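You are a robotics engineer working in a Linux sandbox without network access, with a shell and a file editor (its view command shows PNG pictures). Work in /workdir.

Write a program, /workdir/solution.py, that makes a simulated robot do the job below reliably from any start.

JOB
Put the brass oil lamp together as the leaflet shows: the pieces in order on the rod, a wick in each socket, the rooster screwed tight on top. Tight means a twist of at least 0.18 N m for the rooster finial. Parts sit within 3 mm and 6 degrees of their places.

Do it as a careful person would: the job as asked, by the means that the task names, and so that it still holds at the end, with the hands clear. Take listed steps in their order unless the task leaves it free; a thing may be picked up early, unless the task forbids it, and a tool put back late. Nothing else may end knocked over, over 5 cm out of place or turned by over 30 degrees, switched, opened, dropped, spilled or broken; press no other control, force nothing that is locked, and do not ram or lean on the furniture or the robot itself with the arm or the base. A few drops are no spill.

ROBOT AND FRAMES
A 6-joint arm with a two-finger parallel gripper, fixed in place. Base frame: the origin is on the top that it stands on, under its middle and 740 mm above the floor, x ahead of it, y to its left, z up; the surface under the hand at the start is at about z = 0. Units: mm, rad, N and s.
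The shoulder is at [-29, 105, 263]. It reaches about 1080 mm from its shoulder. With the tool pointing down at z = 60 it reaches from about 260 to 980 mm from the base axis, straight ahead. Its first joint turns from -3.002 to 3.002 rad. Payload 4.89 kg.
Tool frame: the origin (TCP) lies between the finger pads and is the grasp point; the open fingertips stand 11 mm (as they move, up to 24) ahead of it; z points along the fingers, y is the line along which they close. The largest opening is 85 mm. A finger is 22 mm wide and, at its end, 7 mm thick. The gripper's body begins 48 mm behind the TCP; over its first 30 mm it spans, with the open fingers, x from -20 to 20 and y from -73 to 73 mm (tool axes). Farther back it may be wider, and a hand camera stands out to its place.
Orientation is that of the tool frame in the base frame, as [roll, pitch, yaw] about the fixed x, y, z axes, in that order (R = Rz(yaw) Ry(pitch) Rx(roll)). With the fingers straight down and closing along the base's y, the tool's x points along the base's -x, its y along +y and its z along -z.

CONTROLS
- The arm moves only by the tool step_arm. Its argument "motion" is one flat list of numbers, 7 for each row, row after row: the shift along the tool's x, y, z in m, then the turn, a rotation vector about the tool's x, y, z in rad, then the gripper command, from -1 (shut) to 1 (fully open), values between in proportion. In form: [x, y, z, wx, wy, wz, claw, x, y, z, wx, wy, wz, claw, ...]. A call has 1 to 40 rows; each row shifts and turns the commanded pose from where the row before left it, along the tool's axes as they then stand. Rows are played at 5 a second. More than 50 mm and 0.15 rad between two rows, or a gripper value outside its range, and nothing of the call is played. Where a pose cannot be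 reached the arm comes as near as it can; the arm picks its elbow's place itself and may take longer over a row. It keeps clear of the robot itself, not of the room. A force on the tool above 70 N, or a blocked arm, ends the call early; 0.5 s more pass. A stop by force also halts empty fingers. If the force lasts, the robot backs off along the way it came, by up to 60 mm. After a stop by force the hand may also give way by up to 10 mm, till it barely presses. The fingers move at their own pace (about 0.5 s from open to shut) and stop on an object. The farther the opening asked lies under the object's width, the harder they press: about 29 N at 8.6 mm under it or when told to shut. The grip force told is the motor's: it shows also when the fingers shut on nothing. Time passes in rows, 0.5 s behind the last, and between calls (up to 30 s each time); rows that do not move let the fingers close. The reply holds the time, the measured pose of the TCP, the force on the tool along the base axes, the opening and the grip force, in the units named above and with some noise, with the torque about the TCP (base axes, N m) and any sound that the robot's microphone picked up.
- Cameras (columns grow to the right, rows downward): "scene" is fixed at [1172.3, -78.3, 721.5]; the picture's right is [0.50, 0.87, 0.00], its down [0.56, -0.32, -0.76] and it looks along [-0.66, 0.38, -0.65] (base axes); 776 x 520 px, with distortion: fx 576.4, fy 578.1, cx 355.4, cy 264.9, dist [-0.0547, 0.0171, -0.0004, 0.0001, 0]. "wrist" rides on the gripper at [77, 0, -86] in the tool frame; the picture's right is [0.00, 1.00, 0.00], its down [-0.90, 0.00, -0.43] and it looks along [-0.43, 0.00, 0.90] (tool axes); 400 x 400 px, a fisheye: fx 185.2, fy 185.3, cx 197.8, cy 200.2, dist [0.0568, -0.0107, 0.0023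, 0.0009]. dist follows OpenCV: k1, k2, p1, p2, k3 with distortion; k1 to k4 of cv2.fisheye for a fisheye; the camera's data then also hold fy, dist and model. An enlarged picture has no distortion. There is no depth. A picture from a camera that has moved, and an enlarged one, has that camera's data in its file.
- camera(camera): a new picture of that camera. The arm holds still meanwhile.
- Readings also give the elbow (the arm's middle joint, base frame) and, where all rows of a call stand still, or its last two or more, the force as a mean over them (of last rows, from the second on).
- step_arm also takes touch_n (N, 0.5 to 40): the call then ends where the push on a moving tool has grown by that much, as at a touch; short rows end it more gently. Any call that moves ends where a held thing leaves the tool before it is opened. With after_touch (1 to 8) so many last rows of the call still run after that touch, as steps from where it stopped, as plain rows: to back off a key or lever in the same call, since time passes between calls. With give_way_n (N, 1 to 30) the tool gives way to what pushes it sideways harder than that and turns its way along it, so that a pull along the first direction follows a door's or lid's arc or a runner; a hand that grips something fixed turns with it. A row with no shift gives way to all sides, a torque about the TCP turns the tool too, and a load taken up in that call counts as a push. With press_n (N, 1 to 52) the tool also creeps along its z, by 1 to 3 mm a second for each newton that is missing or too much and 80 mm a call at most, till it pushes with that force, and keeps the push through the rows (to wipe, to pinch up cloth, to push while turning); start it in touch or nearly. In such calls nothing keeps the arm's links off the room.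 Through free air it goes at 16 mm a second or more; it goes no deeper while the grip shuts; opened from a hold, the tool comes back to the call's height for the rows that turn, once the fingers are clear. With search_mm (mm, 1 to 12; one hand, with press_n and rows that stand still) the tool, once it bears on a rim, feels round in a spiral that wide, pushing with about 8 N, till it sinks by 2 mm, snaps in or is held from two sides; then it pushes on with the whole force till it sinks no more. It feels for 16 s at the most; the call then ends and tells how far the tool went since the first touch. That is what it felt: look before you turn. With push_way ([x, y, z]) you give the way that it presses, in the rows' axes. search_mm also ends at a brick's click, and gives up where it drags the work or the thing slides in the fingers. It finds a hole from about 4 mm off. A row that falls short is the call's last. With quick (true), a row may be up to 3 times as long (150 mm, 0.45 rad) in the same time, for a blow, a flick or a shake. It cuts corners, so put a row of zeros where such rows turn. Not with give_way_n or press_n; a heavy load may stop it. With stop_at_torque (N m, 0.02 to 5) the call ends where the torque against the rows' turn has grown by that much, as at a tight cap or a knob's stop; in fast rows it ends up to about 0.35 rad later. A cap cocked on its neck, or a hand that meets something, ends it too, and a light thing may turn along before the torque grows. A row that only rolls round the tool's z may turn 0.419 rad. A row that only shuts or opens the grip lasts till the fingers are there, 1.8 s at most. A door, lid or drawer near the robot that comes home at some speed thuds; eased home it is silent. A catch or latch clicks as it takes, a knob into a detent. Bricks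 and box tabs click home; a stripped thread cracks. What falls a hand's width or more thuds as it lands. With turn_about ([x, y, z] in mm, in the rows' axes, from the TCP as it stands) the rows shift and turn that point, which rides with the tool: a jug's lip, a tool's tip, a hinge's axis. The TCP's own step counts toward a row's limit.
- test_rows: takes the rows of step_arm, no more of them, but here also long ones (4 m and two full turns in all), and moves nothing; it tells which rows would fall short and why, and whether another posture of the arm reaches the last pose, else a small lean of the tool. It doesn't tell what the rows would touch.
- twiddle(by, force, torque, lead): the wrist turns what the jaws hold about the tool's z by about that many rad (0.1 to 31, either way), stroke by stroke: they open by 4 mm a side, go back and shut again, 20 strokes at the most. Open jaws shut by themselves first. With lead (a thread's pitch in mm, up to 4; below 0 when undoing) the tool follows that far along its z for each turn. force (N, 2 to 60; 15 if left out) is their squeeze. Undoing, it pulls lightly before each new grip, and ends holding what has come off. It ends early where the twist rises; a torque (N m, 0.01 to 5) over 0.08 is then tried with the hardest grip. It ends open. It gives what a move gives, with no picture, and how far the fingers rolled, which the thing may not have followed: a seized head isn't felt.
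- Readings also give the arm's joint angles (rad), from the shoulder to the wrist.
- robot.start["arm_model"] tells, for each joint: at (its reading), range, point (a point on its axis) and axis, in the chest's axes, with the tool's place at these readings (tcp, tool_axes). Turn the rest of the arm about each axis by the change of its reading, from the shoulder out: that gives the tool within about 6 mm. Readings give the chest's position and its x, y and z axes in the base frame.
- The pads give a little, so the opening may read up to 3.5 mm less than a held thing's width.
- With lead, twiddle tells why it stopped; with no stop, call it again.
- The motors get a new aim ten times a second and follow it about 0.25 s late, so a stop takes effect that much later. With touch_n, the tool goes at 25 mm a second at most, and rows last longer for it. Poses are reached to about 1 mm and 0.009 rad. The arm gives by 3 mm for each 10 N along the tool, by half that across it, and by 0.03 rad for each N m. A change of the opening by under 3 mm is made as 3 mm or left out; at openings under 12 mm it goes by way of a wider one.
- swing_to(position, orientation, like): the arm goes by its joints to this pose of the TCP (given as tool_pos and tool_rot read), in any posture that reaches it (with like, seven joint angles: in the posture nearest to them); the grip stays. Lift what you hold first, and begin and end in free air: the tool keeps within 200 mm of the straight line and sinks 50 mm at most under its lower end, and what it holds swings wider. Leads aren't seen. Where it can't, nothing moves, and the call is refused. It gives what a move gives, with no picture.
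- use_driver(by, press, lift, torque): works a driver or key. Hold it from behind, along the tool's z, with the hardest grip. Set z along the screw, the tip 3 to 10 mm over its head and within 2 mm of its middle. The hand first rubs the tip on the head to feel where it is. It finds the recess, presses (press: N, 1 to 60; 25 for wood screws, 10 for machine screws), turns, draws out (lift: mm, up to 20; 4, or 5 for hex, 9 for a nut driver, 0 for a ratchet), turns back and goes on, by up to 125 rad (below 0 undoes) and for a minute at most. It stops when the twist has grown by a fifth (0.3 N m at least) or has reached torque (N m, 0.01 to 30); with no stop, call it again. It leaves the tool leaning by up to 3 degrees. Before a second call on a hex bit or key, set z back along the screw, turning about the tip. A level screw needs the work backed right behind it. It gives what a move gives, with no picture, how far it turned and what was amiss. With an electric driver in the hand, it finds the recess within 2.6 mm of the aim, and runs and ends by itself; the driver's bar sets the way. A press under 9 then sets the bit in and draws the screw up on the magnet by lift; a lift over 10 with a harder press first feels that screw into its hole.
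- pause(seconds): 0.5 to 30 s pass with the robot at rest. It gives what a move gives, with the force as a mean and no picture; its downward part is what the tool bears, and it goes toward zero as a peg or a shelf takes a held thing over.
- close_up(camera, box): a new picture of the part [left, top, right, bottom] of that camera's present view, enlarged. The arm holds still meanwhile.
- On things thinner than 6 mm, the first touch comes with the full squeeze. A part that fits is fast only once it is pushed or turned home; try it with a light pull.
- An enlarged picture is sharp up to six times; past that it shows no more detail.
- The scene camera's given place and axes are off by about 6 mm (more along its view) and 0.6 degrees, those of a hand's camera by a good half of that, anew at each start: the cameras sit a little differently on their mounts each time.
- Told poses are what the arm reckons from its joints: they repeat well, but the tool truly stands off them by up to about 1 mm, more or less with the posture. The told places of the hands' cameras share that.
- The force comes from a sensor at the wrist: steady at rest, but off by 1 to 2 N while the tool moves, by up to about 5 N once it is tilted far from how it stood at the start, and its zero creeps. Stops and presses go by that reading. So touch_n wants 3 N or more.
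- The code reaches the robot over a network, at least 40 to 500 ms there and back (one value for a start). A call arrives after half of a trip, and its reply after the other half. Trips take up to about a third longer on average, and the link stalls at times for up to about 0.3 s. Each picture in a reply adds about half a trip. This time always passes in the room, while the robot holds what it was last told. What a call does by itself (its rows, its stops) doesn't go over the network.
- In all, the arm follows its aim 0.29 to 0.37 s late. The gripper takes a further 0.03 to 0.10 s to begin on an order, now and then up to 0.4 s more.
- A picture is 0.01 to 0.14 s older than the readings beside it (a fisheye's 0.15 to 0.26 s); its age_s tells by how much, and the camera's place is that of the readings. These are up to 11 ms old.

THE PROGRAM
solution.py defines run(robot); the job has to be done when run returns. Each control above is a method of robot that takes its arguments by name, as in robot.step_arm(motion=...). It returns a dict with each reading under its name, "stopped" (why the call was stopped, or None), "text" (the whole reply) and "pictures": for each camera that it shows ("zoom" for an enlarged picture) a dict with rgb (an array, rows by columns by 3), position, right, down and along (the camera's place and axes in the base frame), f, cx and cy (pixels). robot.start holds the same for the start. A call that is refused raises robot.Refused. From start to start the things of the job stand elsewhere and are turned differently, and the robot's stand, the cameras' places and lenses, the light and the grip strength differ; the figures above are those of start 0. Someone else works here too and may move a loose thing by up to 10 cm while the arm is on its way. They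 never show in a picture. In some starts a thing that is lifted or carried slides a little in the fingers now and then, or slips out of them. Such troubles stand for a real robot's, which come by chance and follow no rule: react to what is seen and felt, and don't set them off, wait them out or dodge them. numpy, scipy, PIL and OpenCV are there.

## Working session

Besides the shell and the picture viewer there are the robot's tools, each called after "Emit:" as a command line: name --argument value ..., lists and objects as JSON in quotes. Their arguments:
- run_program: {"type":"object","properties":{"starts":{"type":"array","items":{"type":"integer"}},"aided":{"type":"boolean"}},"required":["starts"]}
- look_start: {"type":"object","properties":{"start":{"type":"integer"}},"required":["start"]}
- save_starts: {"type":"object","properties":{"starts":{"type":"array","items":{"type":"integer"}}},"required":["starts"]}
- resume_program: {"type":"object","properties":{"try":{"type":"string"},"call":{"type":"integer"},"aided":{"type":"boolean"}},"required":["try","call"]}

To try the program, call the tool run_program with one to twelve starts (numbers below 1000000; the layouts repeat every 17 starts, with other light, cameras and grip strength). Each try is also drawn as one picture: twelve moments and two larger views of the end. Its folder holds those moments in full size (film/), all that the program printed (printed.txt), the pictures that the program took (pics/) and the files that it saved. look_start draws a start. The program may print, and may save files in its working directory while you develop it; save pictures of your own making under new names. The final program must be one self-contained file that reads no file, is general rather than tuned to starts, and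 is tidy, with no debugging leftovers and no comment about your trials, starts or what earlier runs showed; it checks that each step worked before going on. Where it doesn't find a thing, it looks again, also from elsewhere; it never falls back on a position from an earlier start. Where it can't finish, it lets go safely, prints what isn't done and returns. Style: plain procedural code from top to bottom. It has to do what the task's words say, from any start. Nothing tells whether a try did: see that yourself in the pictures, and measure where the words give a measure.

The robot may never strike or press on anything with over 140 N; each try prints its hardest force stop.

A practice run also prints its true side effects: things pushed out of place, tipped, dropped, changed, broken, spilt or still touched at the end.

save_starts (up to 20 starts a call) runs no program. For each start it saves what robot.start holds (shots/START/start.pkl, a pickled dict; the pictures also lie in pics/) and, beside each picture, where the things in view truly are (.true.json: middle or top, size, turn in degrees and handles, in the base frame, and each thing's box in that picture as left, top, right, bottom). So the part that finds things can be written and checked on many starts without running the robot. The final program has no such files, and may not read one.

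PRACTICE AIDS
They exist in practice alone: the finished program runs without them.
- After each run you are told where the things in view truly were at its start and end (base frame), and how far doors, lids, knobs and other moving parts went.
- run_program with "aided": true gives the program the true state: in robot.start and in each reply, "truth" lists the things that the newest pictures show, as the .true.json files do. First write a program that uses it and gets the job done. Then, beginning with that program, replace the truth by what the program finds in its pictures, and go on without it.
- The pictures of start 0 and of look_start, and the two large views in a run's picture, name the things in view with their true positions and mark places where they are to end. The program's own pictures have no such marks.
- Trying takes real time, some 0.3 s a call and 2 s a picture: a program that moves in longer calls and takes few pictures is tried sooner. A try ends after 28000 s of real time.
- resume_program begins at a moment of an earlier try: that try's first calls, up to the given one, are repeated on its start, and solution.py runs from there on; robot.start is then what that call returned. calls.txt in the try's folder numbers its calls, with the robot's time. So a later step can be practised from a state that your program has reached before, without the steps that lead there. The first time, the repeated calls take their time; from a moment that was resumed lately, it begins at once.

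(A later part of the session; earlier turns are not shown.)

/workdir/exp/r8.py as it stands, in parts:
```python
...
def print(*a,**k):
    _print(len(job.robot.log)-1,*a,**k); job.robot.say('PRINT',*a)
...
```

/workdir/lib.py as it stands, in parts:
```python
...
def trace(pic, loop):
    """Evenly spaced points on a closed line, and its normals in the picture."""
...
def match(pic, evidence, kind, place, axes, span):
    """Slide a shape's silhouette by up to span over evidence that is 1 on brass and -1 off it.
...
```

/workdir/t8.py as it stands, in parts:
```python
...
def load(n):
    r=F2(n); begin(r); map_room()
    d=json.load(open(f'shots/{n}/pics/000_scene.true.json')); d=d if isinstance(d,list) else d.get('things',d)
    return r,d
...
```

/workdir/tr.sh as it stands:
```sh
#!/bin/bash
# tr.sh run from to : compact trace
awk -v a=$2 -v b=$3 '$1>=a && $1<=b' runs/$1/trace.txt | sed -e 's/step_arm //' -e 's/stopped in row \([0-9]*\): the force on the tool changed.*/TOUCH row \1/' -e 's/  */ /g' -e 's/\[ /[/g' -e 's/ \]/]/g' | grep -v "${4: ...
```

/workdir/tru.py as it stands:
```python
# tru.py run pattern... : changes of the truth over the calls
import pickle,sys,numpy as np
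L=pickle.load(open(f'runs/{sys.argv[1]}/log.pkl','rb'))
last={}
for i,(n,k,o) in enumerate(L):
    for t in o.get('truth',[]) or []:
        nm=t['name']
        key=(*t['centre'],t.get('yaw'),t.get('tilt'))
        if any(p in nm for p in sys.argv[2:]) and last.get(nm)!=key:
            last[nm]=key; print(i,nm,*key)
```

View /workdir/v/a.png

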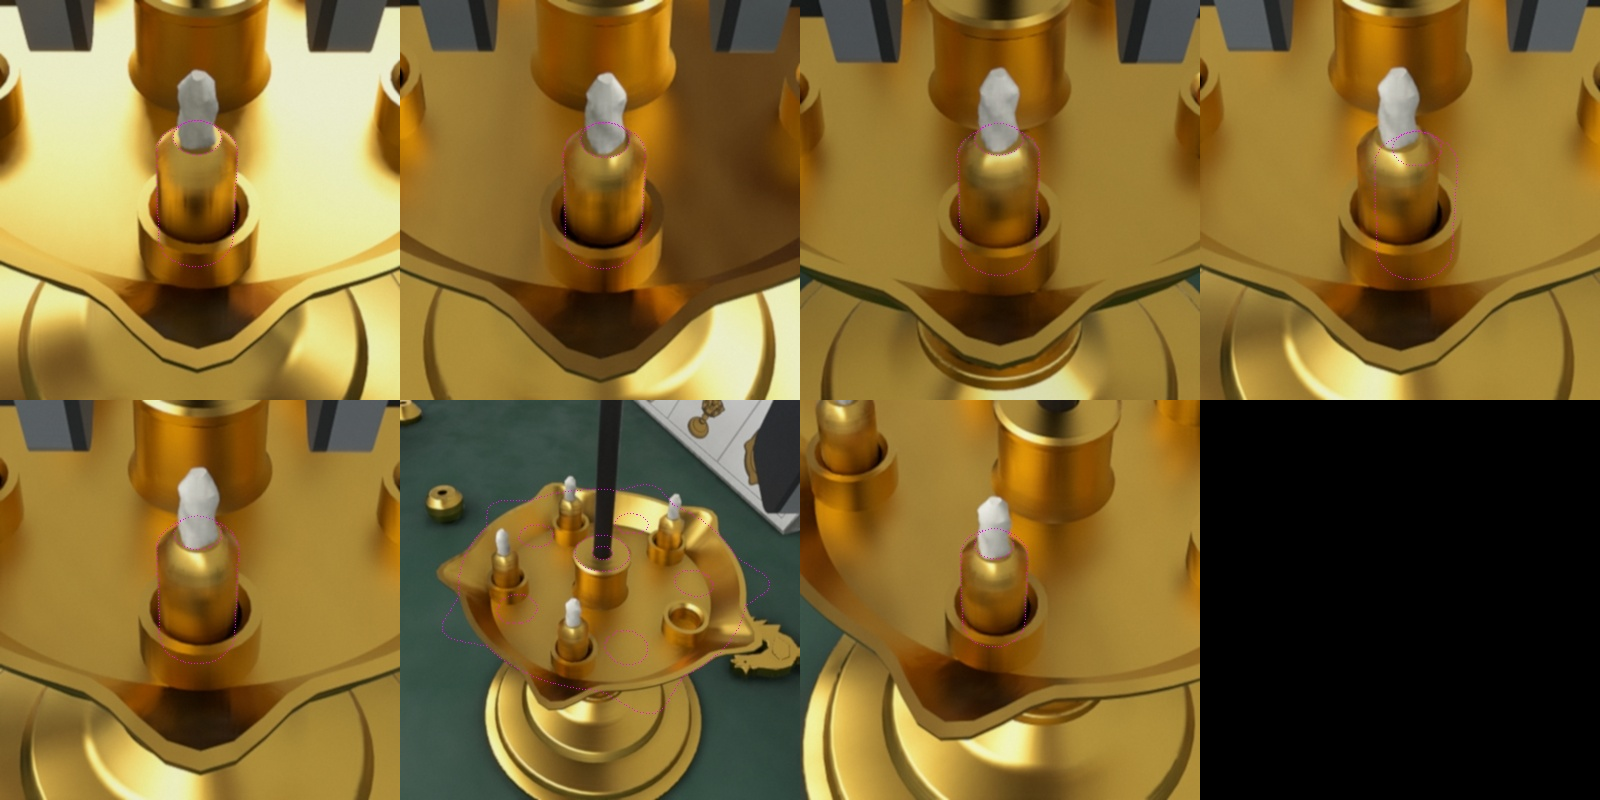

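```bash
cd /workdir; python3 - <<'E'
import pickle,numpy as np
L=pickle.load(open('runs/029_start1016/log.pkl','rb'))
last=None
for i,(n,k,o) in enumerate(L):
    w=sorted((tuple(t['centre']),t.get('tilt')) for t in o.get('truth',[]) or [] if t['name']=='lamp wick' and t['centre'][2]>60 and t['centre'][2]<130)
    if w and w!=last: print(i,w); last=w
E
grep -n "PRINT\|CHECKP" runs/029_start1016/trace.txt | cut -c1-150; python3 tru.py 029_start1016 cone foot
```

```text
176 [((257.0, 475.0, 123.0), 0)]
201 [((247.0, 524.0, 123.0), 0), ((257.0, 475.0, 123.0), 0)]
225 [((198.0, 530.0, 129.0), 0), ((247.0, 524.0, 123.0), 0), ((257.0, 475.0, 123.0), 0)]
226 [((247.0, 524.0, 123.0), 0), ((257.0, 475.0, 123.0), 0)]
227 [((197.0, 529.0, 123.0), 0), ((247.0, 524.0, 123.0), 0), ((257.0, 475.0, 123.0), 0)]
251 [((177.0, 484.0, 123.0), 0), ((198.0, 529.0, 123.0), 0), ((247.0, 524.0, 123.0), 0), ((258.0, 475.0, 123.0), 0)]
252 [((177.0, 484.0, 123.0), 0), ((198.0, 529.0, 123.0), 0), ((248.0, 524.0, 123.0), 0), ((258.0, 475.0, 123.0), 0)]
276 [((177.0, 484.0, 123.0), 0), ((198.0, 530.0, 123.0), 0), ((214.0, 450.0, 123.0), 0), ((247.0, 524.0, 123.0), 0), ((257.0, 475.0, 123.0), 0)]
297 [((198.0, 530.0, 123.0), 0), ((214.0, 450.0, 123.0), 0), ((247.0, 524.0, 123.0), 0), ((257.0, 475.0, 123.0), 0)]
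298 [((177.0, 484.0, 123.0), 0), ((198.0, 530.0, 123.0), 0), ((214.0, 450.0, 123.0), 0), ((247.0, 524.0, 123.0), 0), ((257.0, 475.0, 123.0), 0)]
299 [((198.0, 530.0, 123.0), 0), ((214.0, 450.0, 123.0), 0), ((247.0, 524.0, 123.0), 0), ((257.0, 475.0, 123.0), 0)]
303 [((177.0, 484.0, 123.0), 0), ((198.0, 530.0, 123.0), 0), ((214.0, 450.0, 123.0), 0), ((247.0, 524.0, 123.0), 0), ((257.0, 475.0, 123.0), 0)]
305 [((198.0, 530.0, 123.0), 0), ((214.0, 450.0, 123.0), 0), ((247.0, 524.0, 123.0), 0), ((257.0, 475.0, 123.0), 0)]
308 [((177.0, 484.0, 123.0), 0), ((198.0, 530.0, 123.0), 0), ((214.0, 450.0, 123.0), 0), ((247.0, 524.0, 123.0), 0), ((257.0, 475.0, 123.0), 0)]
309 [((198.0, 530.0, 123.0), 0), ((214.0, 450.0, 123.0), 0), ((247.0, 524.0, 123.0), 0), ((257.0, 475.0, 123.0), 0)]
325 [((173.0, 514.0, 112.0), 107), ((222.0, 454.0, 123.0), 0), ((238.0, 527.0, 125.0), 32), ((260.0, 486.0, 123.0), 0)]
337 [((173.0, 514.0, 112.0), 107), ((222.0, 454.0, 123.0), 0), ((238.0, 526.0, 125.0), 32), ((260.0, 486.0, 123.0), 0)]
401 [((173.0, 514.0, 112.0), 107), ((179.0, 481.0, 123.0), 0), ((222.0, 454.0, 123.0), 0), ((238.0, 526.0, 125.0), 32), ((260.0, 486.0, 123.0), 0)]
421 [((173.0, 514.0, 112.0), 107), ((222.0, 454.0, 123.0), 0), ((238.0, 526.0, 125.0), 32), ((260.0, 486.0, 123.0), 0)]
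437 [((222.0, 454.0, 123.0), 0), ((238.0, 526.0, 125.0), 32), ((260.0, 486.0, 123.0), 0)]
438 [((173.0, 514.0, 112.0), 107), ((222.0, 454.0, 123.0), 0), ((238.0, 526.0, 125.0), 32), ((260.0, 486.0, 123.0), 0)]
439 [((222.0, 454.0, 123.0), 0), ((238.0, 526.0, 125.0), 32), ((260.0, 486.0, 123.0), 0)]
916 [((173.0, 514.0, 112.0), 107), ((222.0, 454.0, 123.0), 0), ((238.0, 526.0, 125.0), 32), ((260.0, 486.0, 123.0), 0)]
917 [((222.0, 454.0, 123.0), 0), ((238.0, 526.0, 125.0), 32), ((260.0, 486.0, 123.0), 0)]
1122 [((173.0, 514.0, 112.0), 107), ((222.0, 454.0, 123.0), 0), ((238.0, 526.0, 125.0), 32), ((260.0, 486.0, 123.0), 0)]
1123 [((222.0, 454.0, 123.0), 0), ((238.0, 526.0, 125.0), 32), ((260.0, 486.0, 123.0), 0)]
1:0 CHECKPOINT look_round 
40:25 CHECKPOINT make_room 
41:25 CHECKPOINT mount tall baluster
77:55 CHECKPOINT mount flat collar
161:124 CHECKPOINT mount large dish
218:154 CHECKPOINT set_wick 0
268:179 CHECKPOINT set_wick 1
311:204 CHECKPOINT set_wick 2
353:230 CHECKPOINT set_wick 3
397:254 CHECKPOINT set_wick 4
438:279 CHECKPOINT mount ball bead
456:293 PRINT Trouble: the ball bead has slipped out of the fingers.
522:342 CHECKPOINT mount waisted baluster
560:372 CHECKPOINT mount small dish
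662:419 CHECKPOINT mount cone bead
679:433 PRINT Trouble: the cone bead has slipped out of the fingers.
874:557 PRINT Trouble: the cone bead does not stay upright.
1065:681 PRINT Trouble: the cone bead does not stay upright.
1258:807 PRINT Trouble: the cone bead does not stay upright.
1416:911 PRINT Trouble: the cone bead has slipped out of the fingers.
1491:971 PRINT Trouble: the cone bead has slipped out of the fingers.
1642:1096 PRINT Trouble: the cone bead does not stay upright.
1665:1117 PRINT Trouble: the cone bead has slipped out of the fingers.
1674:1125 PRINT Not done: put the cone bead on the rod; start the rooster on the thread; screw the rooster down; turn the rooster tight; take the hand
0 oil lamp foot 219.0 493.0 119.0 112.0 0
0 cone bead -98.0 310.0 10.0 79.0 0
150 oil lamp foot 218.0 493.0 119.0 112.0 0
325 oil lamp foot 219.0 496.0 119.0 112.0 0
430 cone bead -98.0 309.0 10.0 79.0 0
431 cone bead -97.0 313.0 27.0 79.0 1
433 cone bead -121.0 413.0 13.0 151.0 152
434 cone bead -117.0 421.0 10.0 135.0 180
447 cone bead -118.0 420.0 10.0 135.0 180
448 cone bead -120.0 419.0 10.0 137.0 180
450 cone bead -123.0 417.0 10.0 143.0 180
451 cone bead -130.0 413.0 10.0 158.0 180
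452 cone bead -130.0 412.0 32.0 158.0 180
454 cone bead 319.0 320.0 92.0 98.0 79
455 cone bead 319.0 320.0 56.0 98.0 79
456 cone bead 319.0 320.0 33.0 98.0 79
457 cone bead 319.0 319.0 19.0 98.0 79
458 cone bead 294.0 327.0 10.0 3.0 180
472 cone bead 288.0 326.0 10.0 0.0 180
473 cone bead 288.0 327.0 32.0 0.0 180
475 cone bead 318.0 321.0 87.0 -106.0 81
476 cone bead 318.0 321.0 52.0 -106.0 80
477 cone bead 318.0 320.0 29.0 -106.0 80
478 cone bead 318.0 320.0 18.0 -106.0 80
479 cone bead 295.0 330.0 10.0 -132.0 180
493 cone bead 289.0 329.0 10.0 -135.0 180
494 cone bead 289.0 329.0 32.0 -135.0 180
496 cone bead 319.0 320.0 87.0 66.0 80
497 cone bead 318.0 320.0 51.0 66.0 80
498 cone bead 318.0 319.0 29.0 66.0 80
499 cone bead 318.0 319.0 18.0 66.0 80
500 cone bead 295.0 329.0 10.0 92.0 180
513 cone bead 289.0 328.0 10.0 88.0 180
514 cone bead 288.0 328.0 33.0 88.0 180
516 cone bead 318.0 321.0 87.0 -132.0 80
517 cone bead 318.0 320.0 52.0 -132.0 80
518 cone bead 318.0 321.0 29.0 -132.0 80
519 cone bead 318.0 321.0 18.0 -132.0 80
520 cone bead 294.0 330.0 10.0 -42.0 180
534 cone bead 288.0 329.0 10.0 -45.0 180
535 cone bead 287.0 329.0 32.0 -45.0 180
537 cone bead 318.0 320.0 87.0 -91.0 81
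538 cone bead 318.0 320.0 52.0 -91.0 81
539 cone bead 319.0 320.0 28.0 -91.0 81
540 cone bead 318.0 320.0 18.0 -91.0 81
541 cone bead 295.0 329.0 10.0 -178.0 180
555 cone bead 289.0 329.0 10.0 179.0 180
556 cone bead 289.0 329.0 32.0 179.0 180
558 cone bead 289.0 328.0 92.0 179.0 180
559 cone bead 321.0 320.0 89.0 74.0 80
560 cone bead 320.0 320.0 54.0 74.0 80
561 cone bead 320.0 320.0 31.0 74.0 80
562 cone bead 321.0 320.0 18.0 74.0 80
563 cone bead 297.0 330.0 10.0 47.0 180
576 cone bead 291.0 329.0 10.0 44.0 179
577 cone bead 291.0 329.0 33.0 44.0 179
579 cone bead 318.0 320.0 87.0 -113.0 80
580 cone bead 317.0 320.0 52.0 -113.0 80
581 cone bead 317.0 320.0 29.0 -113.0 80
582 cone bead 317.0 320.0 18.0 -113.0 80
583 cone bead 294.0 329.0 10.0 -86.0 180
597 cone bead 288.0 328.0 10.0 -90.0 179
598 cone bead 287.0 329.0 32.0 -89.0 179
600 cone bead 319.0 321.0 87.0 44.0 80
601 cone bead 318.0 321.0 52.0 45.0 80
602 cone bead 319.0 321.0 29.0 45.0 80
603 cone bead 319.0 321.0 19.0 44.0 80
604 cone bead 295.0 331.0 10.0 138.0 180
618 cone bead 289.0 330.0 10.0 134.0 180
619 cone bead 289.0 330.0 32.0 134.0 180
621 cone bead 319.0 320.0 87.0 92.0 80
622 cone bead 318.0 320.0 52.0 92.0 80
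623 cone bead 318.0 321.0 29.0 92.0 80
624 cone bead 318.0 321.0 18.0 93.0 80
625 cone bead 294.0 329.0 10.0 3.0 180
639 cone bead 288.0 329.0 10.0 0.0 179
640 cone bead 287.0 328.0 32.0 0.0 179
642 cone bead 319.0 320.0 87.0 -106.0 80
643 cone bead 318.0 320.0 52.0 -106.0 80
644 cone bead 318.0 320.0 29.0 -106.0 80
645 cone bead 318.0 320.0 18.0 -105.0 79
646 cone bead 293.0 329.0 10.0 -132.0 180
659 cone bead 288.0 328.0 10.0 -136.0 179
660 cone bead 288.0 328.0 31.0 -136.0 179
662 cone bead 318.0 320.0 86.0 66.0 81
663 cone bead 317.0 320.0 51.0 66.0 81
664 cone bead 318.0 320.0 28.0 66.0 81
665 cone bead 318.0 321.0 18.0 66.0 81
666 cone bead 294.0 331.0 10.0 92.0 180
679 cone bead 288.0 330.0 10.0 90.0 180
680 cone bead 287.0 331.0 31.0 90.0 179
682 cone bead 287.0 331.0 91.0 90.0 179
683 cone bead 321.0 321.0 89.0 -136.0 80
684 cone bead 321.0 321.0 54.0 -136.0 80
685 cone bead 321.0 321.0 31.0 -136.0 80
686 cone bead 322.0 321.0 18.0 -136.0 80
687 cone bead 299.0 332.0 10.0 -43.0 180
701 cone bead 293.0 331.0 10.0 -46.0 180
702 cone bead 292.0 331.0 31.0 -46.0 180
704 cone bead 318.0 321.0 87.0 -90.0 81
705 cone bead 318.0 320.0 52.0 -90.0 81
706 cone bead 319.0 320.0 29.0 -90.0 81
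707 cone bead 318.0 320.0 18.0 -90.0 81
708 cone bead 295.0 329.0 10.0 -178.0 180
722 cone bead 289.0 329.0 10.0 178.0 180
723 cone bead 289.0 328.0 32.0 178.0 180
725 cone bead 319.0 320.0 88.0 74.0 81
726 cone bead 319.0 320.0 53.0 74.0 81
727 cone bead 319.0 320.0 30.0 74.0 81
728 cone bead 319.0 320.0 18.0 74.0 81
729 cone bead 294.0 330.0 10.0 47.0 180
742 cone bead 288.0 329.0 10.0 43.0 179
743 cone bead 288.0 328.0 32.0 43.0 179
745 cone bead 318.0 320.0 86.0 -113.0 81
746 cone bead 318.0 320.0 51.0 -113.0 81
747 cone bead 318.0 320.0 28.0 -113.0 81
748 cone bead 318.0 320.0 18.0 -113.0 81
749 cone bead 294.0 328.0 10.0 -87.0 180
763 cone bead 289.0 328.0 10.0 -89.0 179
764 cone bead 288.0 328.0 33.0 -89.0 179
766 cone bead 320.0 320.0 88.0 42.0 80
767 cone bead 319.0 320.0 53.0 42.0 80
768 cone bead 319.0 319.0 30.0 42.0 80
769 cone bead 320.0 319.0 19.0 41.0 79
770 cone bead 296.0 329.0 10.0 136.0 180
784 cone bead 290.0 329.0 10.0 132.0 179
785 cone bead 290.0 329.0 32.0 132.0 179
787 cone bead 319.0 320.0 89.0 101.0 75
788 cone bead 318.0 321.0 53.0 101.0 76
789 cone bead 318.0 321.0 31.0 100.0 76
790 cone bead 318.0 321.0 19.0 101.0 75
791 cone bead 293.0 331.0 10.0 2.0 180
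805 cone bead 287.0 330.0 10.0 -1.0 180
806 cone bead 286.0 330.0 32.0 -1.0 180
808 cone bead 287.0 330.0 92.0 -1.0 180
809 cone bead 321.0 320.0 89.0 -106.0 80
810 cone bead 320.0 320.0 54.0 -106.0 80
811 cone bead 321.0 320.0 31.0 -106.0 80
812 cone bead 322.0 321.0 18.0 -106.0 80
813 cone bead 298.0 330.0 10.0 -133.0 180
827 cone bead 291.0 330.0 10.0 -136.0 180
828 cone bead 292.0 329.0 32.0 -136.0 180
829 cone bead 292.0 329.0 31.0 -136.0 180
830 cone bead 320.0 320.0 87.0 67.0 83
831 cone bead 319.0 320.0 53.0 67.0 83
832 cone bead 320.0 320.0 30.0 67.0 83
833 cone bead 320.0 321.0 18.0 67.0 83
834 cone bead 297.0 329.0 10.0 92.0 180
848 cone bead 292.0 329.0 10.0 88.0 179
849 cone bead 291.0 328.0 31.0 88.0 179
851 cone bead 319.0 320.0 87.0 -132.0 80
852 cone bead 319.0 320.0 52.0 -132.0 80
853 cone bead 318.0 319.0 30.0 -132.0 80
854 cone bead 318.0 320.0 18.0 -132.0 80
855 cone bead 294.0 329.0 10.0 -42.0 180
869 cone bead 288.0 328.0 10.0 -45.0 179
870 cone bead 287.0 327.0 33.0 -45.0 179
872 cone bead 318.0 320.0 86.0 -89.0 81
873 cone bead 318.0 320.0 51.0 -89.0 81
874 cone bead 318.0 320.0 29.0 -89.0 81
875 cone bead 318.0 320.0 18.0 -89.0 81
876 cone bead 294.0 329.0 10.0 -177.0 180
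889 cone bead 288.0 329.0 10.0 -180.0 180
890 cone bead 288.0 329.0 32.0 -180.0 180
892 cone bead 318.0 320.0 86.0 74.0 81
893 cone bead 318.0 320.0 52.0 74.0 81
894 cone bead 318.0 321.0 29.0 74.0 81
895 cone bead 318.0 321.0 18.0 74.0 81
896 cone bead 295.0 330.0 10.0 48.0 180
910 cone bead 289.0 330.0 10.0 46.0 179
911 cone bead 291.0 323.0 10.0 41.0 180
928 cone bead 285.0 322.0 10.0 42.0 179
929 cone bead 285.0 320.0 33.0 42.0 179
931 cone bead 359.0 319.0 88.0 -93.0 80
932 cone bead 358.0 319.0 52.0 -93.0 80
933 cone bead 359.0 319.0 30.0 -93.0 80
934 cone bead 359.0 319.0 18.0 -93.0 80
935 cone bead 333.0 319.0 10.0 -66.0 180
949 cone bead 330.0 319.0 10.0 -65.0 180
950 cone bead 330.0 319.0 34.0 -65.0 179
952 cone bead 359.0 280.0 89.0 -78.0 81
953 cone bead 359.0 280.0 54.0 -78.0 81
954 cone bead 359.0 280.0 31.0 -78.0 81
955 cone bead 359.0 280.0 19.0 -78.0 81
956 cone bead 333.0 286.0 10.0 -174.0 180
970 cone bead 330.0 287.0 11.0 -179.0 177
989 cone bead 322.0 298.0 10.0 -149.0 179
990 cone bead 321.0 298.0 31.0 -147.0 177
992 cone bead 319.0 280.0 89.0 64.0 80
993 cone bead 318.0 280.0 54.0 62.0 80
994 cone bead 318.0 281.0 31.0 62.0 80
995 cone bead 318.0 281.0 19.0 62.0 80
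996 cone bead 291.0 289.0 10.0 91.0 180
1010 cone bead 284.0 286.0 10.0 93.0 180
1011 cone bead 284.0 286.0 32.0 93.0 180
1013 cone bead 320.0 279.0 88.0 -129.0 80
1014 cone bead 320.0 279.0 53.0 -129.0 80
1015 cone bead 319.0 279.0 30.0 -129.0 80
1016 cone bead 319.0 279.0 19.0 -129.0 80
1017 cone bead 295.0 285.0 10.0 -42.0 180
1031 cone bead 288.0 283.0 10.0 -41.0 179
1032 cone bead 288.0 284.0 32.0 -41.0 179
1034 cone bead 320.0 280.0 88.0 -84.0 80
1035 cone bead 319.0 280.0 54.0 -83.0 80
1036 cone bead 319.0 280.0 31.0 -83.0 80
1037 cone bead 319.0 282.0 18.0 -83.0 80
1038 cone bead 293.0 288.0 10.0 180.0 180
1052 cone bead 286.0 287.0 10.0 -177.0 179
1053 cone bead 286.0 285.0 32.0 -177.0 179
1055 cone bead 319.0 279.0 88.0 76.0 80
1056 cone bead 319.0 280.0 52.0 76.0 80
1057 cone bead 319.0 280.0 30.0 76.0 80
1058 cone bead 319.0 280.0 19.0 76.0 80
1059 cone bead 294.0 287.0 10.0 49.0 180
1073 cone bead 287.0 284.0 10.0 49.0 180
1074 cone bead 287.0 284.0 31.0 49.0 180
1076 cone bead 319.0 279.0 88.0 -113.0 80
1077 cone bead 319.0 279.0 53.0 -113.0 80
1078 cone bead 319.0 280.0 30.0 -113.0 80
1079 cone bead 319.0 280.0 18.0 -113.0 80
1080 cone bead 294.0 287.0 10.0 -87.0 180
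1094 cone bead 287.0 284.0 10.0 -86.0 179
1095 cone bead 287.0 284.0 33.0 -86.0 179
1097 cone bead 286.0 285.0 93.0 -86.0 179
1098 cone bead 320.0 280.0 88.0 51.0 80
1099 cone bead 320.0 281.0 53.0 51.0 80
1100 cone bead 320.0 281.0 30.0 51.0 80
1101 cone bead 320.0 281.0 18.0 51.0 80
1102 cone bead 295.0 288.0 10.0 140.0 180
1116 cone bead 288.0 285.0 10.0 141.0 180
1117 cone bead 290.0 277.0 10.0 145.0 180
```

```bash
cd /workdir; grep "PRINT\|CHECKP" runs/029_start11/trace.txt | cut -c1-150; ./tr.sh 029_start11 240 275 "fit check" 170
```

```text
0 CHECKPOINT look_round 
31 CHECKPOINT make_room 
31 CHECKPOINT mount tall baluster
61 CHECKPOINT mount flat collar
104 CHECKPOINT mount large dish
173 CHECKPOINT set_wick 0
197 CHECKPOINT set_wick 1
221 CHECKPOINT set_wick 2
246 CHECKPOINT set_wick 3
258 PRINT Trouble: the hand has no room to reach the socket.
279 PRINT Trouble: the hand has no room to reach the socket.
299 PRINT Trouble: the hand has no room to reach the socket.
319 PRINT Trouble: the hand has no room to reach the socket.
339 PRINT Trouble: the hand has no room to reach the socket.
359 PRINT Trouble: the hand has no room to reach the socket.
379 PRINT Trouble: the hand has no room to reach the socket.
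399 PRINT Trouble: the hand has no room to reach the socket.
408 PRINT Not done: stand a wick in socket 4; stand a wick in socket 5; put the ball bead on the rod; put the waisted baluster on the rod; put the sma
240 settle<feel_into_socket t 391.1 n 3 [322.3 217.9 160.5] err [-0.1 -0.6 0.1] F [-1. 0. 0.5] T [0.02 -0.14 0.07] w 12.0 
241 settle<feel_into_socket t 392.4 n 3 [322.2 217.7 156.5] err [-0.1 -0.7 0.2] F [-1.1 -0.2 0.3] T [0.12 -0.16 0.08] w 12.0 
242 settle<feel_into_socket t 393.8 n 3 [322.3 218. 154.3] err [-0.1 -0.6 0.2] F [-1.4 -0.2 0.4] T [0.1 -0.19 0.09] w 12.0 
243 feel_into_socket<bring_wick t 396.2 n 11 [322. 217.9 142.6] err [-0.4 -0.6 4.5] F [-0.9 -0.5 1.5] T [0.07 -0.17 0.07] w 12.0 TOUCH row 9
244 grip<let_go t 397.5 n 2 [322. 217.9 142.6] err [0. 0. 0.] F [-0.9 -0.3 0.8] T [0.06 -0.15 0.07] w 24.0 
245 let_go<bring_wick t 399.5 n 6 [313.2 230.5 184.4] err [-0.3 -0.4 -0.4] F [-1.4 -0.3 0.] T [0.03 -0.2 0.07] w 24.0 
246 share wick_stands<set_wick pale 1.0
246 CHECKPOINT set_wick 3
247 travel<inspect t 405.0 n 22 [722.6 479.5 157.9] err [-0.7 0.4 -0.6] F [-0.5 -0.6 0.5] T [0.09 -0.13 -0.02] w 28.0 
248 rec wrist waisted baluster [725.2 539. 15.9] 0.86
248 rec wrist wick [725.3 476.3 11.6] 0.58
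249 travel<grasp t 407.0 n 4 [725.1 476.7 158.6] err [-0.2 0.5 0.2] F [-0.9 -0.3 0.6] T [0.01 -0.11 -0.02] w 28.0 
250 grasp<pick_up t 411.5 n 5 [725.4 476.6 73.1] err [0.1 0.4 -0.3] F [-0.2 -0.8 1.1] T [0.04 -0.07 -0.01] w 28.0 
251 settle<grasp t 413.4 n 3 [725.4 476.6 54.8] err [0.1 0.4 0.4] F [-0.5 -0.8 0.7] T [0.06 -0.06 0.] w 28.0 
252 settle<grasp t 415.0 n 3 [725.1 476.6 45.4] err [-0.2 0.8 0.1] F [-0.4 -0.8 1.2] T [0.03 -0.07 -0.01] w 28.0 
253 settle<grasp t 416.3 n 3 [724.9 475.8 40.5] err [-0.5 0.5 -0.2] F [-0.4 -0.8 1.3] T [0.03 -0.08 -0.01] w 28.0 
254 settle<grasp t 417.7 n 3 [725.3 476.6 38.1] err [-0.6 0.8 -0.6] F [-0.4 -1.1 1.] T [0.11 -0.05 0.] w 28.0 
256 grip<grasp t 419.2 n 2 [725.3 476.5 38.1] err [-0.6 0.7 -0.6] F [-0.3 -1.1 0.8] T [0.1 -0.05 0.01] w 12.0 
257 grasp<pick_up t 420.9 n 5 [725.2 476.5 60.4] err [-0.6 0.6 -0.] F [-0.6 -0.9 0.2] T [0.05 -0.05 -0.03] w 12.0 
258 PRINT Trouble: the hand has no room to reach the socket.
259 recover<attempt t 424.8 n 9 [725.5 476.1 120.2] err [0.4 0.6 -0.] F [-0.1 -0.7 0.4] T [0.05 -0.01 0.] w 12.0 
260 travel<put_down t 427.0 n 7 [599.3 517.8 109.9] err [0.4 0.2 0.4] F [-0.5 -0.8 1.1] T [0.04 0. 0.03] w 12.0 
261 put_down<recover t 428.4 n 3 [599.3 518.3 74.7] err [0.4 0.7 0.2] F [-0.8 -0.7 1.2] T [0.07 -0.1 0.02] w 12.0 
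263 put_down<recover t 430.6 n 5 [599.5 518.6 52.2] err [0.7 1. 0.7] F [-0.4 -0.3 1.1] T [0.03 -0.05 0.02] w 12.0 
264 put_down<recover t 433.9 n 19 [599.8 518.4 38.3] err [1. 0.8 10.8] F [-0.8 -0.6 2.4] T [0.05 -0.1 0.] w 12.0 TOUCH row 13
265 grip<let_go t 435.3 n 2 [599.8 518.4 38.2] err [0. 0. -0.1] F [-0.8 -0.7 1.5] T [0.07 -0.1 0.01] w 24.0 
266 let_go<put_down t 437.2 n 6 [591.1 503.8 79.9] err [-0.6 -0.2 -0.1] F [-0.9 -0.9 0.7] T [0.09 -0.07 0.01] w 24.0 
267 travel<inspect t 439.2 n 6 [599.9 520.5 158.1] err [-0.9 -0.5 0.7] F [-0.8 -0.8 0.8] T [0.03 -0.11 -0.01] w 28.0 
268 rec wrist waisted baluster [723.9 541.3 15.9] 0.83
268 rec wrist wick [599.3 520.5 11.6] 0.41
269 travel<grasp t 441.2 n 4 [599.1 519.5 158.8] err [-0.1 -0.9 0.3] F [-1. -0.5 0.5] T [0.1 -0.14 0.] w 28.0 
270 grasp<pick_up t 445.7 n 5 [599. 520.8 73.4] err [-0.2 0.4 -0.1] F [-1. -0.8 1.1] T [0.08 -0.13 0.02] w 28.0 
271 settle<grasp t 447.6 n 3 [599. 520.7 54.8] err [-0.2 0.3 0.3] F [-1.2 -0.5 1.5] T [0.02 -0.11 0.] w 28.0 
272 settle<grasp t 449.2 n 3 [599.1 520.8 44.9] err [-0.3 0.8 -0.4] F [-0.9 -0.5 1.3] T [0. -0.11 0.01] w 28.0 
273 settle<grasp t 450.5 n 3 [598.8 519.9 40.8] err [-0.7 0.4 -0.5] F [-0.7 -0.6 1.4] T [0.01 -0.06 0.01] w 28.0 
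274 settle<grasp t 451.9 n 3 [600. 520.6 38.8] err [0. 0.7 -0.1] F [-1.1 -0.3 1.3] T [0. -0.14 -0.01] w 28.0 
```

```bash
cd /workdir; ./tr.sh 029_start1016 279 345 "ZZZ" 175 | grep -v "fit check_held"; python3 tru.py 029_start1016 ball large | tail -32
```

```text
279 fit check_place<wick_stands wick [212.91 449.83 104.63] d [0.31 0.53 0.63] turn [0. 0. 0.] share 0.24
279 fit check_place<wick_stands wick [215.69 449.36 104.04] d [0.09 0.06 0.04] turn [0. 0. 0.] share 0.11
279 fit check_place<wick_stands wick [213.85 451.93 104.04] d [-0.24 0.03 0.04] turn [0. 0. 0.] share 0.22
279 fit check_place<wick_stands wick [211.18 451.66 103.83] d [0.08 -0.23 -0.17] turn [0. 0. 0.] share 0.19
279 fit check_place<wick_stands wick [209.32 449.13 104.01] d [-0.27 -0.16 0.01] turn [0. 0. 0.] share 0.17
279 fit check_place<wick_stands wick [211.3 446.15 103.93] d [0.2 -0.55 -0.07] turn [0. 0. 0.] share 0.18
279 fit check_place<wick_stands wick [214.66 446.15 103.96] d [0.57 -0.54 -0.04] turn [0. 0. 0.] share 0.17
279 share wick_stands<set_wick pale 1.0
279 CHECKPOINT mount ball bead
280 travel<inspect t 517.2 n 9 [307. 258.2 148.5] err [-3.9 -1. 0.6] F [-1. 0. -1.6] T [-0.02 0.01 0.04] w 50.7 
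281 rec wrist ball bead [308.1 264.8 13.] 0.72
281 rec wrist waisted baluster [437.1 479.6 15.8] 0.8
282 travel<grasp t 519.5 n 3 [307.2 257.1 148.3] err [-3.4 -0.9 0.4] F [-0.5 0.5 -1.3] T [-0.01 0.03 0.05] w 50.7 
283 grasp<pick_up t 524.2 n 5 [306.7 257. 63.] err [-3.9 -1. 0.1] F [-0.5 0.4 -1.1] T [0.04 -0.03 0.01] w 50.7 
284 settle<grasp t 526.3 n 3 [306.8 256.9 44.7] err [-3.8 -1.1 0.8] F [-0.6 0.2 -1.1] T [0.04 -0.06 0.] w 50.7 
285 settle<grasp t 528.0 n 3 [310.4 257.9 35.2] err [-3.9 -1.4 0.9] F [-0.5 0.1 -1.] T [-0.01 -0.04 0.02] w 50.7 
286 settle<grasp t 529.5 n 3 [311.3 258. 29.9] err [-3.1 -1.4 0.5] F [-0.3 0.2 -1.2] T [0.07 -0.02 0.02] w 50.7 
287 settle<grasp t 531.0 n 3 [310. 257.7 27.8] err [-3.7 -1.6 0.4] F [-0.4 0. -1.1] T [0.05 -0.01 0.] w 50.7 
288 fit check_place<grasp ball bead [307.49 265.89 -0.29] d [-0.64 1.11 -0.25] turn [0. 0. 0.] share 0.9
289 grasp<pick_up t 533.0 n 3 [310.8 259.8 27.7] err [-2.8 -1.1 0.2] F [-0.7 0.2 -1.] T [0.05 -0.09 -0.05] w 50.7 
290 grip<grasp t 535.1 n 2 [310.7 259.7 27.7] err [-2.9 -1.2 0.2] F [-0.7 0. -0.6] T [0.04 -0.06 -0.02] w 31.5 
291 grasp<pick_up t 537.0 n 5 [306.3 258.2 50.7] err [-3.6 -1. 0.8] F [-0.6 0.4 -2.7] T [-0.01 -0.01 0.] w 31.5 
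293 travel<thread_on t 540.3 n 16 [270.4 408.7 245.6] err [49.4 -77.2 -63.3] F [-0.4 0.2 -1.2] T [0.07 -0.02 0.] w 0.0 stopped in row 10: the held thing left the tool; the com
293 PRINT Trouble: the ball bead has slipped out of the fingers.
294 grip<recover t 542.0 n 2 [270.3 408.8 245.6] err [-0.1 0.1 0.] F [-0.5 0.2 -1.1] T [0.07 0.01 0.] w 43.1 
295 recover<attempt t 545.6 n 9 [269.6 408.4 305.3] err [-0.7 -0.4 -0.3] F [-0.6 0.2 -1.2] T [0.03 -0.01 -0.02] w 43.1 
296 travel<park t 551.4 n 24 [549.6 -174.4 400.5] err [-0.1 0.5 0.5] F [0.1 0.9 0.4] T [-0.08 0.05 -0.01] w 43.1 
298 rec scene lamp [217.5 491.3 85.4] 0.77
298 rec scene ball bead [202.9 412.9 13.] 0.59
299 rec scene small dish [597.8 669.7 11.5] 0.9
300 rec scene rooster [392.6 583.9 12.7] 0.48
300 rec scene waisted baluster [436.7 484.6 15.8] 0.9
301 rec scene cone bead [-97.9 307.8 9.3] 0.81
302 travel<face t 562.2 n 26 [217. 434.9 219.2] err [-0.5 -0.1 0.1] F [-0.9 1.4 -1.] T [-0.06 -0.02 0.03] w 85.1 
303 fit check_place<seen_on_rod ball bead [217.57 490.24 127.46] d [0.08 -1.01 -0.54] turn [0. 0. 0.] share 0.32
303 fit check_place<seen_on_rod ball bead [223.66 492.18 127.77] d [0.17 0.93 -0.23] turn [0. 0. 0.] share 0.24
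303 fit check_place<seen_on_rod ball bead [221.24 496.46 127.62] d [0.74 0.02 -0.38] turn [0. 0. 0.] share 0.21
303 fit check_place<seen_on_rod ball bead [214.06 496.97 127.24] d [-0.43 0.52 -0.76] turn [0. 0. 0.] share 0.21
303 fit check_place<seen_on_rod ball bead [211.17 492.86 127.15] d [-0.33 1.61 -0.85] turn [0. 0. 0.] share 0.22
303 fit check_place<seen_on_rod ball bead [215.15 486.98 127.87] d [0.65 0.92 -0.13] turn [0. 0. 0.] share 0.24
303 fit check_place<seen_on_rod ball bead [220.28 488.57 127.] d [-0.22 2.51 -1.] turn [0. 0. 0.] share 0.25
303 share seen_on_rod<look_on_rod brass 0.0
304 travel<inspect t 565.7 n 5 [202.1 406.2 148.2] err [-0.8 0.5 0.3] F [-0.3 1. -1.2] T [-0.03 -0.06 0.02] w 50.4 
305 rec wrist waisted baluster [202.3 416.1 15.9] 0.41
305 rec wrist rooster [389.5 578.9 12.7] 0.73
306 travel<park t 572.9 n 28 [549.6 -174.2 400.9] err [-0.1 0.7 0.9] F [0.1 0.7 0.6] T [-0.16 0.06 -0.02] w 50.4 
308 rec scene lamp [217.5 491.3 85.4] 0.78
308 rec scene ball bead [202.9 412.9 13.] 0.6
309 rec scene small dish [597.8 669.7 11.5] 0.91
310 rec scene rooster [392.7 583.9 12.7] 0.49
310 rec scene waisted baluster [436.7 484.6 15.8] 0.9
311 rec scene cone bead [-97.9 307.8 9.3] 0.82
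312 travel<inspect t 585.1 n 28 [201.4 405.6 148.7] err [-1.5 -0.1 0.8] F [-0.3 1.2 -1.] T [-0.04 -0.1 0.01] w 50.4 
313 rec wrist ball bead [202.1 412. 13.] 0.67
313 rec wrist rooster [389.1 578.9 12.7] 0.69
314 travel<grasp t 588.2 n 3 [201.7 404.7 148.5] err [-0.4 -0.1 0.6] F [-0.5 0.8 -1.3] T [-0.02 -0.1 0.01] w 50.4 
315 grasp<pick_up t 592.9 n 5 [200.5 404.2 63.3] err [-1.6 -0.6 0.4] F [-0.4 1. -0.9] T [-0.07 -0.09 0.02] w 50.4 
316 settle<grasp t 595.0 n 3 [200.9 404.3 44.1] err [-1.2 -0.5 0.2] F [-0.5 1. -1.2] T [-0.05 -0.1 0.01] w 50.4 
317 settle<grasp t 596.7 n 3 [201.6 405.4 35.8] err [-1.7 0. 0.9] F [-0.6 0.9 -0.9] T [-0.06 -0.08 -0.01] w 50.4 
318 settle<grasp t 598.2 n 3 [202.6 404.7 29.8] err [-1.2 -0.2 0.4] F [-0.6 1. -1.1] T [-0.02 -0.1 0.] w 50.4 
319 settle<grasp t 599.7 n 3 [202.5 404.5 27.8] err [-0.8 -0.4 0.3] F [-0.7 1.1 -1.1] T [-0.02 -0.11 -0.02] w 50.4 
320 fit check_place<grasp ball bead [202.01 412.89 -0.19] d [-0.05 0.92 -0.15] turn [0. 0. 0.] share 0.69
321 grasp<pick_up t 601.7 n 3 [201.4 405.4 27.8] err [-1.6 -0.6 0.2] F [-0.4 1. -1.2] T [-0.08 -0.06 -0.01] w 50.4 
322 grip<grasp t 603.8 n 2 [201.4 405.5 28.] err [-1.6 -0.5 0.4] F [-0.3 1.2 -0.7] T [-0.1 -0.03 0.03] w 33.2 
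323 grasp<pick_up t 605.7 n 5 [200.5 405.5 50.6] err [-1.5 -0.2 0.7] F [-0.6 1.2 -3.] T [-0.07 -0.11 0.] w 33.2 
325 travel<thread_on t 610.6 n 10 [220.8 484.5 309.5] err [-0.8 0.3 0.7] F [-0.7 0.5 -2.3] T [-0.02 -0.07 -0.02] w 33.2 
327 locate_rod<thread_on t 613.0 n 5 [248.3 500.6 279.] err [-1. 0.4 0.1] F [-0.4 0.3 -2.6] T [0.07 -0.04 -0.04] w 33.2 
329 locate_rod<thread_on t 615.6 n 6 [192.8 468.4 279.2] err [-1. 0.2 0.3] F [-0.7 0. -2.4] T [0. -0.04 -0.01] w 33.2 
332 settle<thread_on t 619.2 n 4 [221.8 486.6 285.9] err [-0.6 -0.1 0.] F [-0.6 0.1 -2.6] T [0.03 -0.06 -0.04] w 33.2 
333 settle<thread_on t 620.9 n 3 [222.6 487. 277.] err [-0.6 0.1 -0.] F [-0.7 0.1 -2.2] T [0.01 -0.07 -0.01] w 33.2 
334 settle<thread_on t 622.4 n 3 [222.7 487.2 272.4] err [-0.5 0.5 0.1] F [-0.6 0.2 -2.2] T [-0.01 -0.03 0.] w 33.2 
335 settle<thread_on t 623.9 n 3 [221.8 487.1 269.9] err [-1.3 0.8 0.2] F [-0.4 0.4 -2.3] T [-0.01 -0.01 0.03] w 33.2 
336 thread_on<mount t 626.1 n 8 [222.5 487.6 260.9] err [-1.3 1.6 5.2] F [-0.9 0.3 -2.6] T [0.01 -0.05 -0.03] w 33.2 TOUCH row 7
337 thread_on<mount t 628.0 n 5 [222.8 487.3 255.8] err [-0.9 1.3 0.1] F [-1.4 6.3 -0.2] T [0.11 -0.01 0.01] w 33.2 
338 lower<set_on_stack t 633.1 n 21 [222.9 487.9 161.2] err [-0.6 0.7 -0.5] F [-1. 4.7 -0.9] T [0.02 -0.06 -0.03] w 33.2 
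339 lower<set_on_stack t 635.3 n 8 [222.9 488. 155.8] err [-0.6 0.8 2.1] F [-0.6 0.9 -0.3] T [0. 0.01 0.] w 33.2 TOUCH row 7
340 grip<let_go t 636.8 n 2 [222.9 488. 155.7] err [0. 0. -0.1] F [-0.5 0.3 -0.6] T [-0.03 -0.04 -0.01] w 45.2 
341 let_go<lower t 638.9 n 6 [236.7 463.9 190.8] err [-0. -0.2 -0.4] F [-0.8 0. -1.] T [-0.01 -0.09 -0.04] w 45.2 
342 fit check_place<seen_on_rod ball bead [217.7 494.1 127.18] d [-0.65 0.34 -0.82] turn [0. 0. 0.] share 0.7
342 share seen_on_rod<set_on_stack brass 1.0
342 CHECKPOINT mount waisted baluster
343 travel<inspect t 643.2 n 14 [432.1 479. 146.6] err [0.1 -0. -0.1] F [0.6 2. -1.3] T [-0.14 -0.08 -0.04] w 48.1 
344 rec wrist waisted baluster [435. 483.8 15.8] 0.89
344 rec wrist rooster [391.2 582.8 12.7] 0.75
344 rec wrist small dish [595.2 665.5 11.7] 0.65
345 travel<grasp t 645.8 n 3 [430. 478.7 145.5] err [-0.3 0.5 -1.2] F [0.3 2.2 -1.2] T [-0.18 -0.06 -0.05] w 48.1 
145 large oil dish 221.0 497.0 272.0 141.0 0
146 large oil dish 220.0 496.0 264.0 141.0 0
147 large oil dish 222.0 496.0 258.0 141.0 0
148 large oil dish 221.0 496.0 256.0 141.0 0
149 large oil dish 221.0 497.0 242.0 141.0 0
150 large oil dish 222.0 497.0 120.0 141.0 0
151 large oil dish 221.0 497.0 115.0 141.0 0
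152 large oil dish 222.0 497.0 115.0 141.0 0
176 large oil dish 222.0 497.0 115.0 138.0 1
177 large oil dish 222.0 497.0 115.0 138.0 0
225 large oil dish 222.0 496.0 115.0 138.0 0
252 large oil dish 223.0 496.0 115.0 138.0 0
276 large oil dish 222.0 497.0 115.0 138.0 0
290 ball bead 308.0 267.0 13.0 85.0 0
291 ball bead 304.0 265.0 36.0 85.0 0
293 ball bead 203.0 414.0 14.0 147.0 5
294 ball bead 204.0 414.0 13.0 143.0 0
322 ball bead 202.0 414.0 13.0 145.0 1
323 ball bead 201.0 414.0 36.0 145.0 1
325 large oil dish 221.0 501.0 115.0 148.0 0
325 ball bead 217.0 492.0 295.0 175.0 0
327 ball bead 244.0 508.0 264.0 175.0 0
329 ball bead 189.0 476.0 265.0 175.0 0
332 ball bead 218.0 494.0 271.0 175.0 0
333 ball bead 219.0 495.0 262.0 175.0 0
334 ball bead 219.0 495.0 258.0 175.0 0
335 ball bead 218.0 495.0 255.0 175.0 0
336 ball bead 218.0 495.0 246.0 175.0 1
337 ball bead 219.0 495.0 241.0 175.0 1
338 ball bead 219.0 496.0 146.0 175.0 1
339 ball bead 219.0 496.0 141.0 175.0 1
340 ball bead 219.0 496.0 141.0 175.0 0
```

```bash
cd /workdir; cat > slips.py <<'E'
import sys,glob,pickle,numpy as np,re
for run in sorted(sum([glob.glob(f'runs/{a}_*') for a in sys.argv[1:]],[])):
    try: L=pickle.load(open(run+'/log.pkl','rb'))
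    except Exception: continue
    T=open(run+'/trace.txt').read().split('\n')
    for j,l in enumerate(T):
        m=re.match(r'(\d+) PRINT Trouble: the (.*) (has slipped|does not sit)',l)
        if m:
            i=int(m[1]); key=m[2].split()[0] if m[2]!='flat collar' else 'collar'
            g=max(k for k in range(j) if 'grip<grasp' in T[k]); gi=int(T[g].split()[0])
            tg=L[gi][2]['time_s']; 
            ii=max(k for k in range(i+1) if 'tool_pos' in L[k][2]); o=L[ii][2]
            who=[x for x in T if x.startswith(f'{ii} step_arm')][0].split()[2]
            land=None; foot=None
            for k in range(len(L)):
                for t in L[k][2].get('truth',[]) or []:
                    if 'foot' in t['name'] and k<=i: foot=t['centre']
                    if key in t['name'] and i<k<=i+6 and key!='wick': land=t
            print(run[5:],i,m[2],m[3],'dt',round(o['time_s']-tg,1),who,'at',np.round(o['tool_pos']),'w0',L[gi][2]['gripper_width'],'ff',L[gi][2]['finger_force'],'land',land and (land['centre'],land['tilt'],round(np.hypot(land['centre'][0]-foot[0],land['centre'][1]-foot[1]))))
E
python3 slips.py 023 024 025 029
```

```text
023_start2 381 rooster has slipped dt 1.5 grasp<pick_up at [493. 219.  50.] w0 26.1 ff 21.9 land ([498.0, 218.0, 10.0], 99, 137)
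023_start2 523 rooster does not sit dt 60.4 put_down<recover at [476. 238.  90.] w0 9.9 ff 21.3 land ([451.0, 261.0, 10.0], 99, 90)
025_start15 29 tall baluster has slipped dt 1.3 grasp<pick_up at [ 105. -394.   84.] w0 21.1 ff 22.7 land ([96.0, -395.0, 24.0], 0, 224)
025_start2 404 rooster has slipped dt 4.0 travel<start_rooster at [551. 235. 200.] w0 9.9 ff 21.8 land ([494.0, 238.0, 10.0], 99, 116)
025_start8 341 cone bead has slipped dt 1.4 grasp<pick_up at [ 250. -361.   48.] w0 33.9 ff 39.5 land ([230.0, -378.0, 10.0], 0, 178)
025_start9 275 waisted baluster has slipped dt 3.7 travel<thread_on at [680.  43. 126.] w0 29.6 ff 40.7 land ([747.0, -25.0, 15.0], 90, 453)
025_start9 315 waisted baluster has slipped dt 1.8 grasp<pick_up at [743. -31.  52.] w0 29.6 ff 41.1 land ([728.0, -39.0, 15.0], 90, 457)
029_start1007 293 waisted baluster does not sit dt 2.3 grasp<pick_up at [ 868. -231.   48.] w0 30.8 ff 44.3 land ([720.0, -358.0, 16.0], 0, 205)
029_start1007 373 cone bead has slipped dt 1.2 grasp<pick_up at [572. -64.  48.] w0 34.0 ff 45.0 land ([601.0, -67.0, 10.0], 0, 117)
029_start1007 403 cone bead has slipped dt 1.3 grasp<pick_up at [598. -72.  49.] w0 33.2 ff 44.5 land ([601.0, -68.0, 10.0], 0, 116)
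029_start1007 448 cone bead has slipped dt 1.4 grasp<pick_up at [ 400. -192.   49.] w0 33.7 ff 44.8 land ([400.0, -200.0, 10.0], 0, 214)
029_start1013 52 tall baluster has slipped dt 3.4 travel<thread_on at [803.  22. 174.] w0 21.1 ff 37.2 land ([817.0, 60.0, 24.0], 0, 240)
029_start1013 80 tall baluster has slipped dt 3.3 travel<thread_on at [801.  18. 183.] w0 22.2 ff 36.3 land ([806.0, -2.0, 17.0], 107, 177)
029_start1013 456 wick does not sit dt 1.7 grasp<pick_up at [ 551. -184.   49.] w0 12.1 ff 36.5 land None
029_start1013 677 cone bead has slipped dt 3.4 travel<thread_on at [800. -66. 167.] w0 35.9 ff 36.8 land ([797.0, -74.0, 10.0], 0, 105)
029_start1016 293 ball bead has slipped dt 5.2 travel<thread_on at [270. 409. 246.] w0 31.5 ff 44.0 land ([204.0, 414.0, 13.0], 0, 80)
029_start1016 433 cone bead has slipped dt 4.6 travel<thread_on at [-61. 383. 148.] w0 33.2 ff 44.7 land ([-117.0, 421.0, 10.0], 180, 344)
029_start1016 911 cone bead has slipped dt 1.6 grasp<pick_up at [295. 309.  51.] w0 33.6 ff 44.5 land ([291.0, 323.0, 10.0], 180, 187)
029_start1016 971 cone bead has slipped dt 1.2 grasp<pick_up at [334. 264.  49.] w0 34.0 ff 44.2 land None
029_start1016 1117 cone bead has slipped dt 1.9 grasp<pick_up at [298. 268.  52.] w0 33.2 ff 45.0 land ([290.0, 277.0, 10.0], 180, 230)
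029_start1019 374 cone bead has slipped dt 1.1 grasp<pick_up at [166. 304.  47.] w0 34.1 ff 33.5 land ([184.0, 303.0, 10.0], 0, 282)
```

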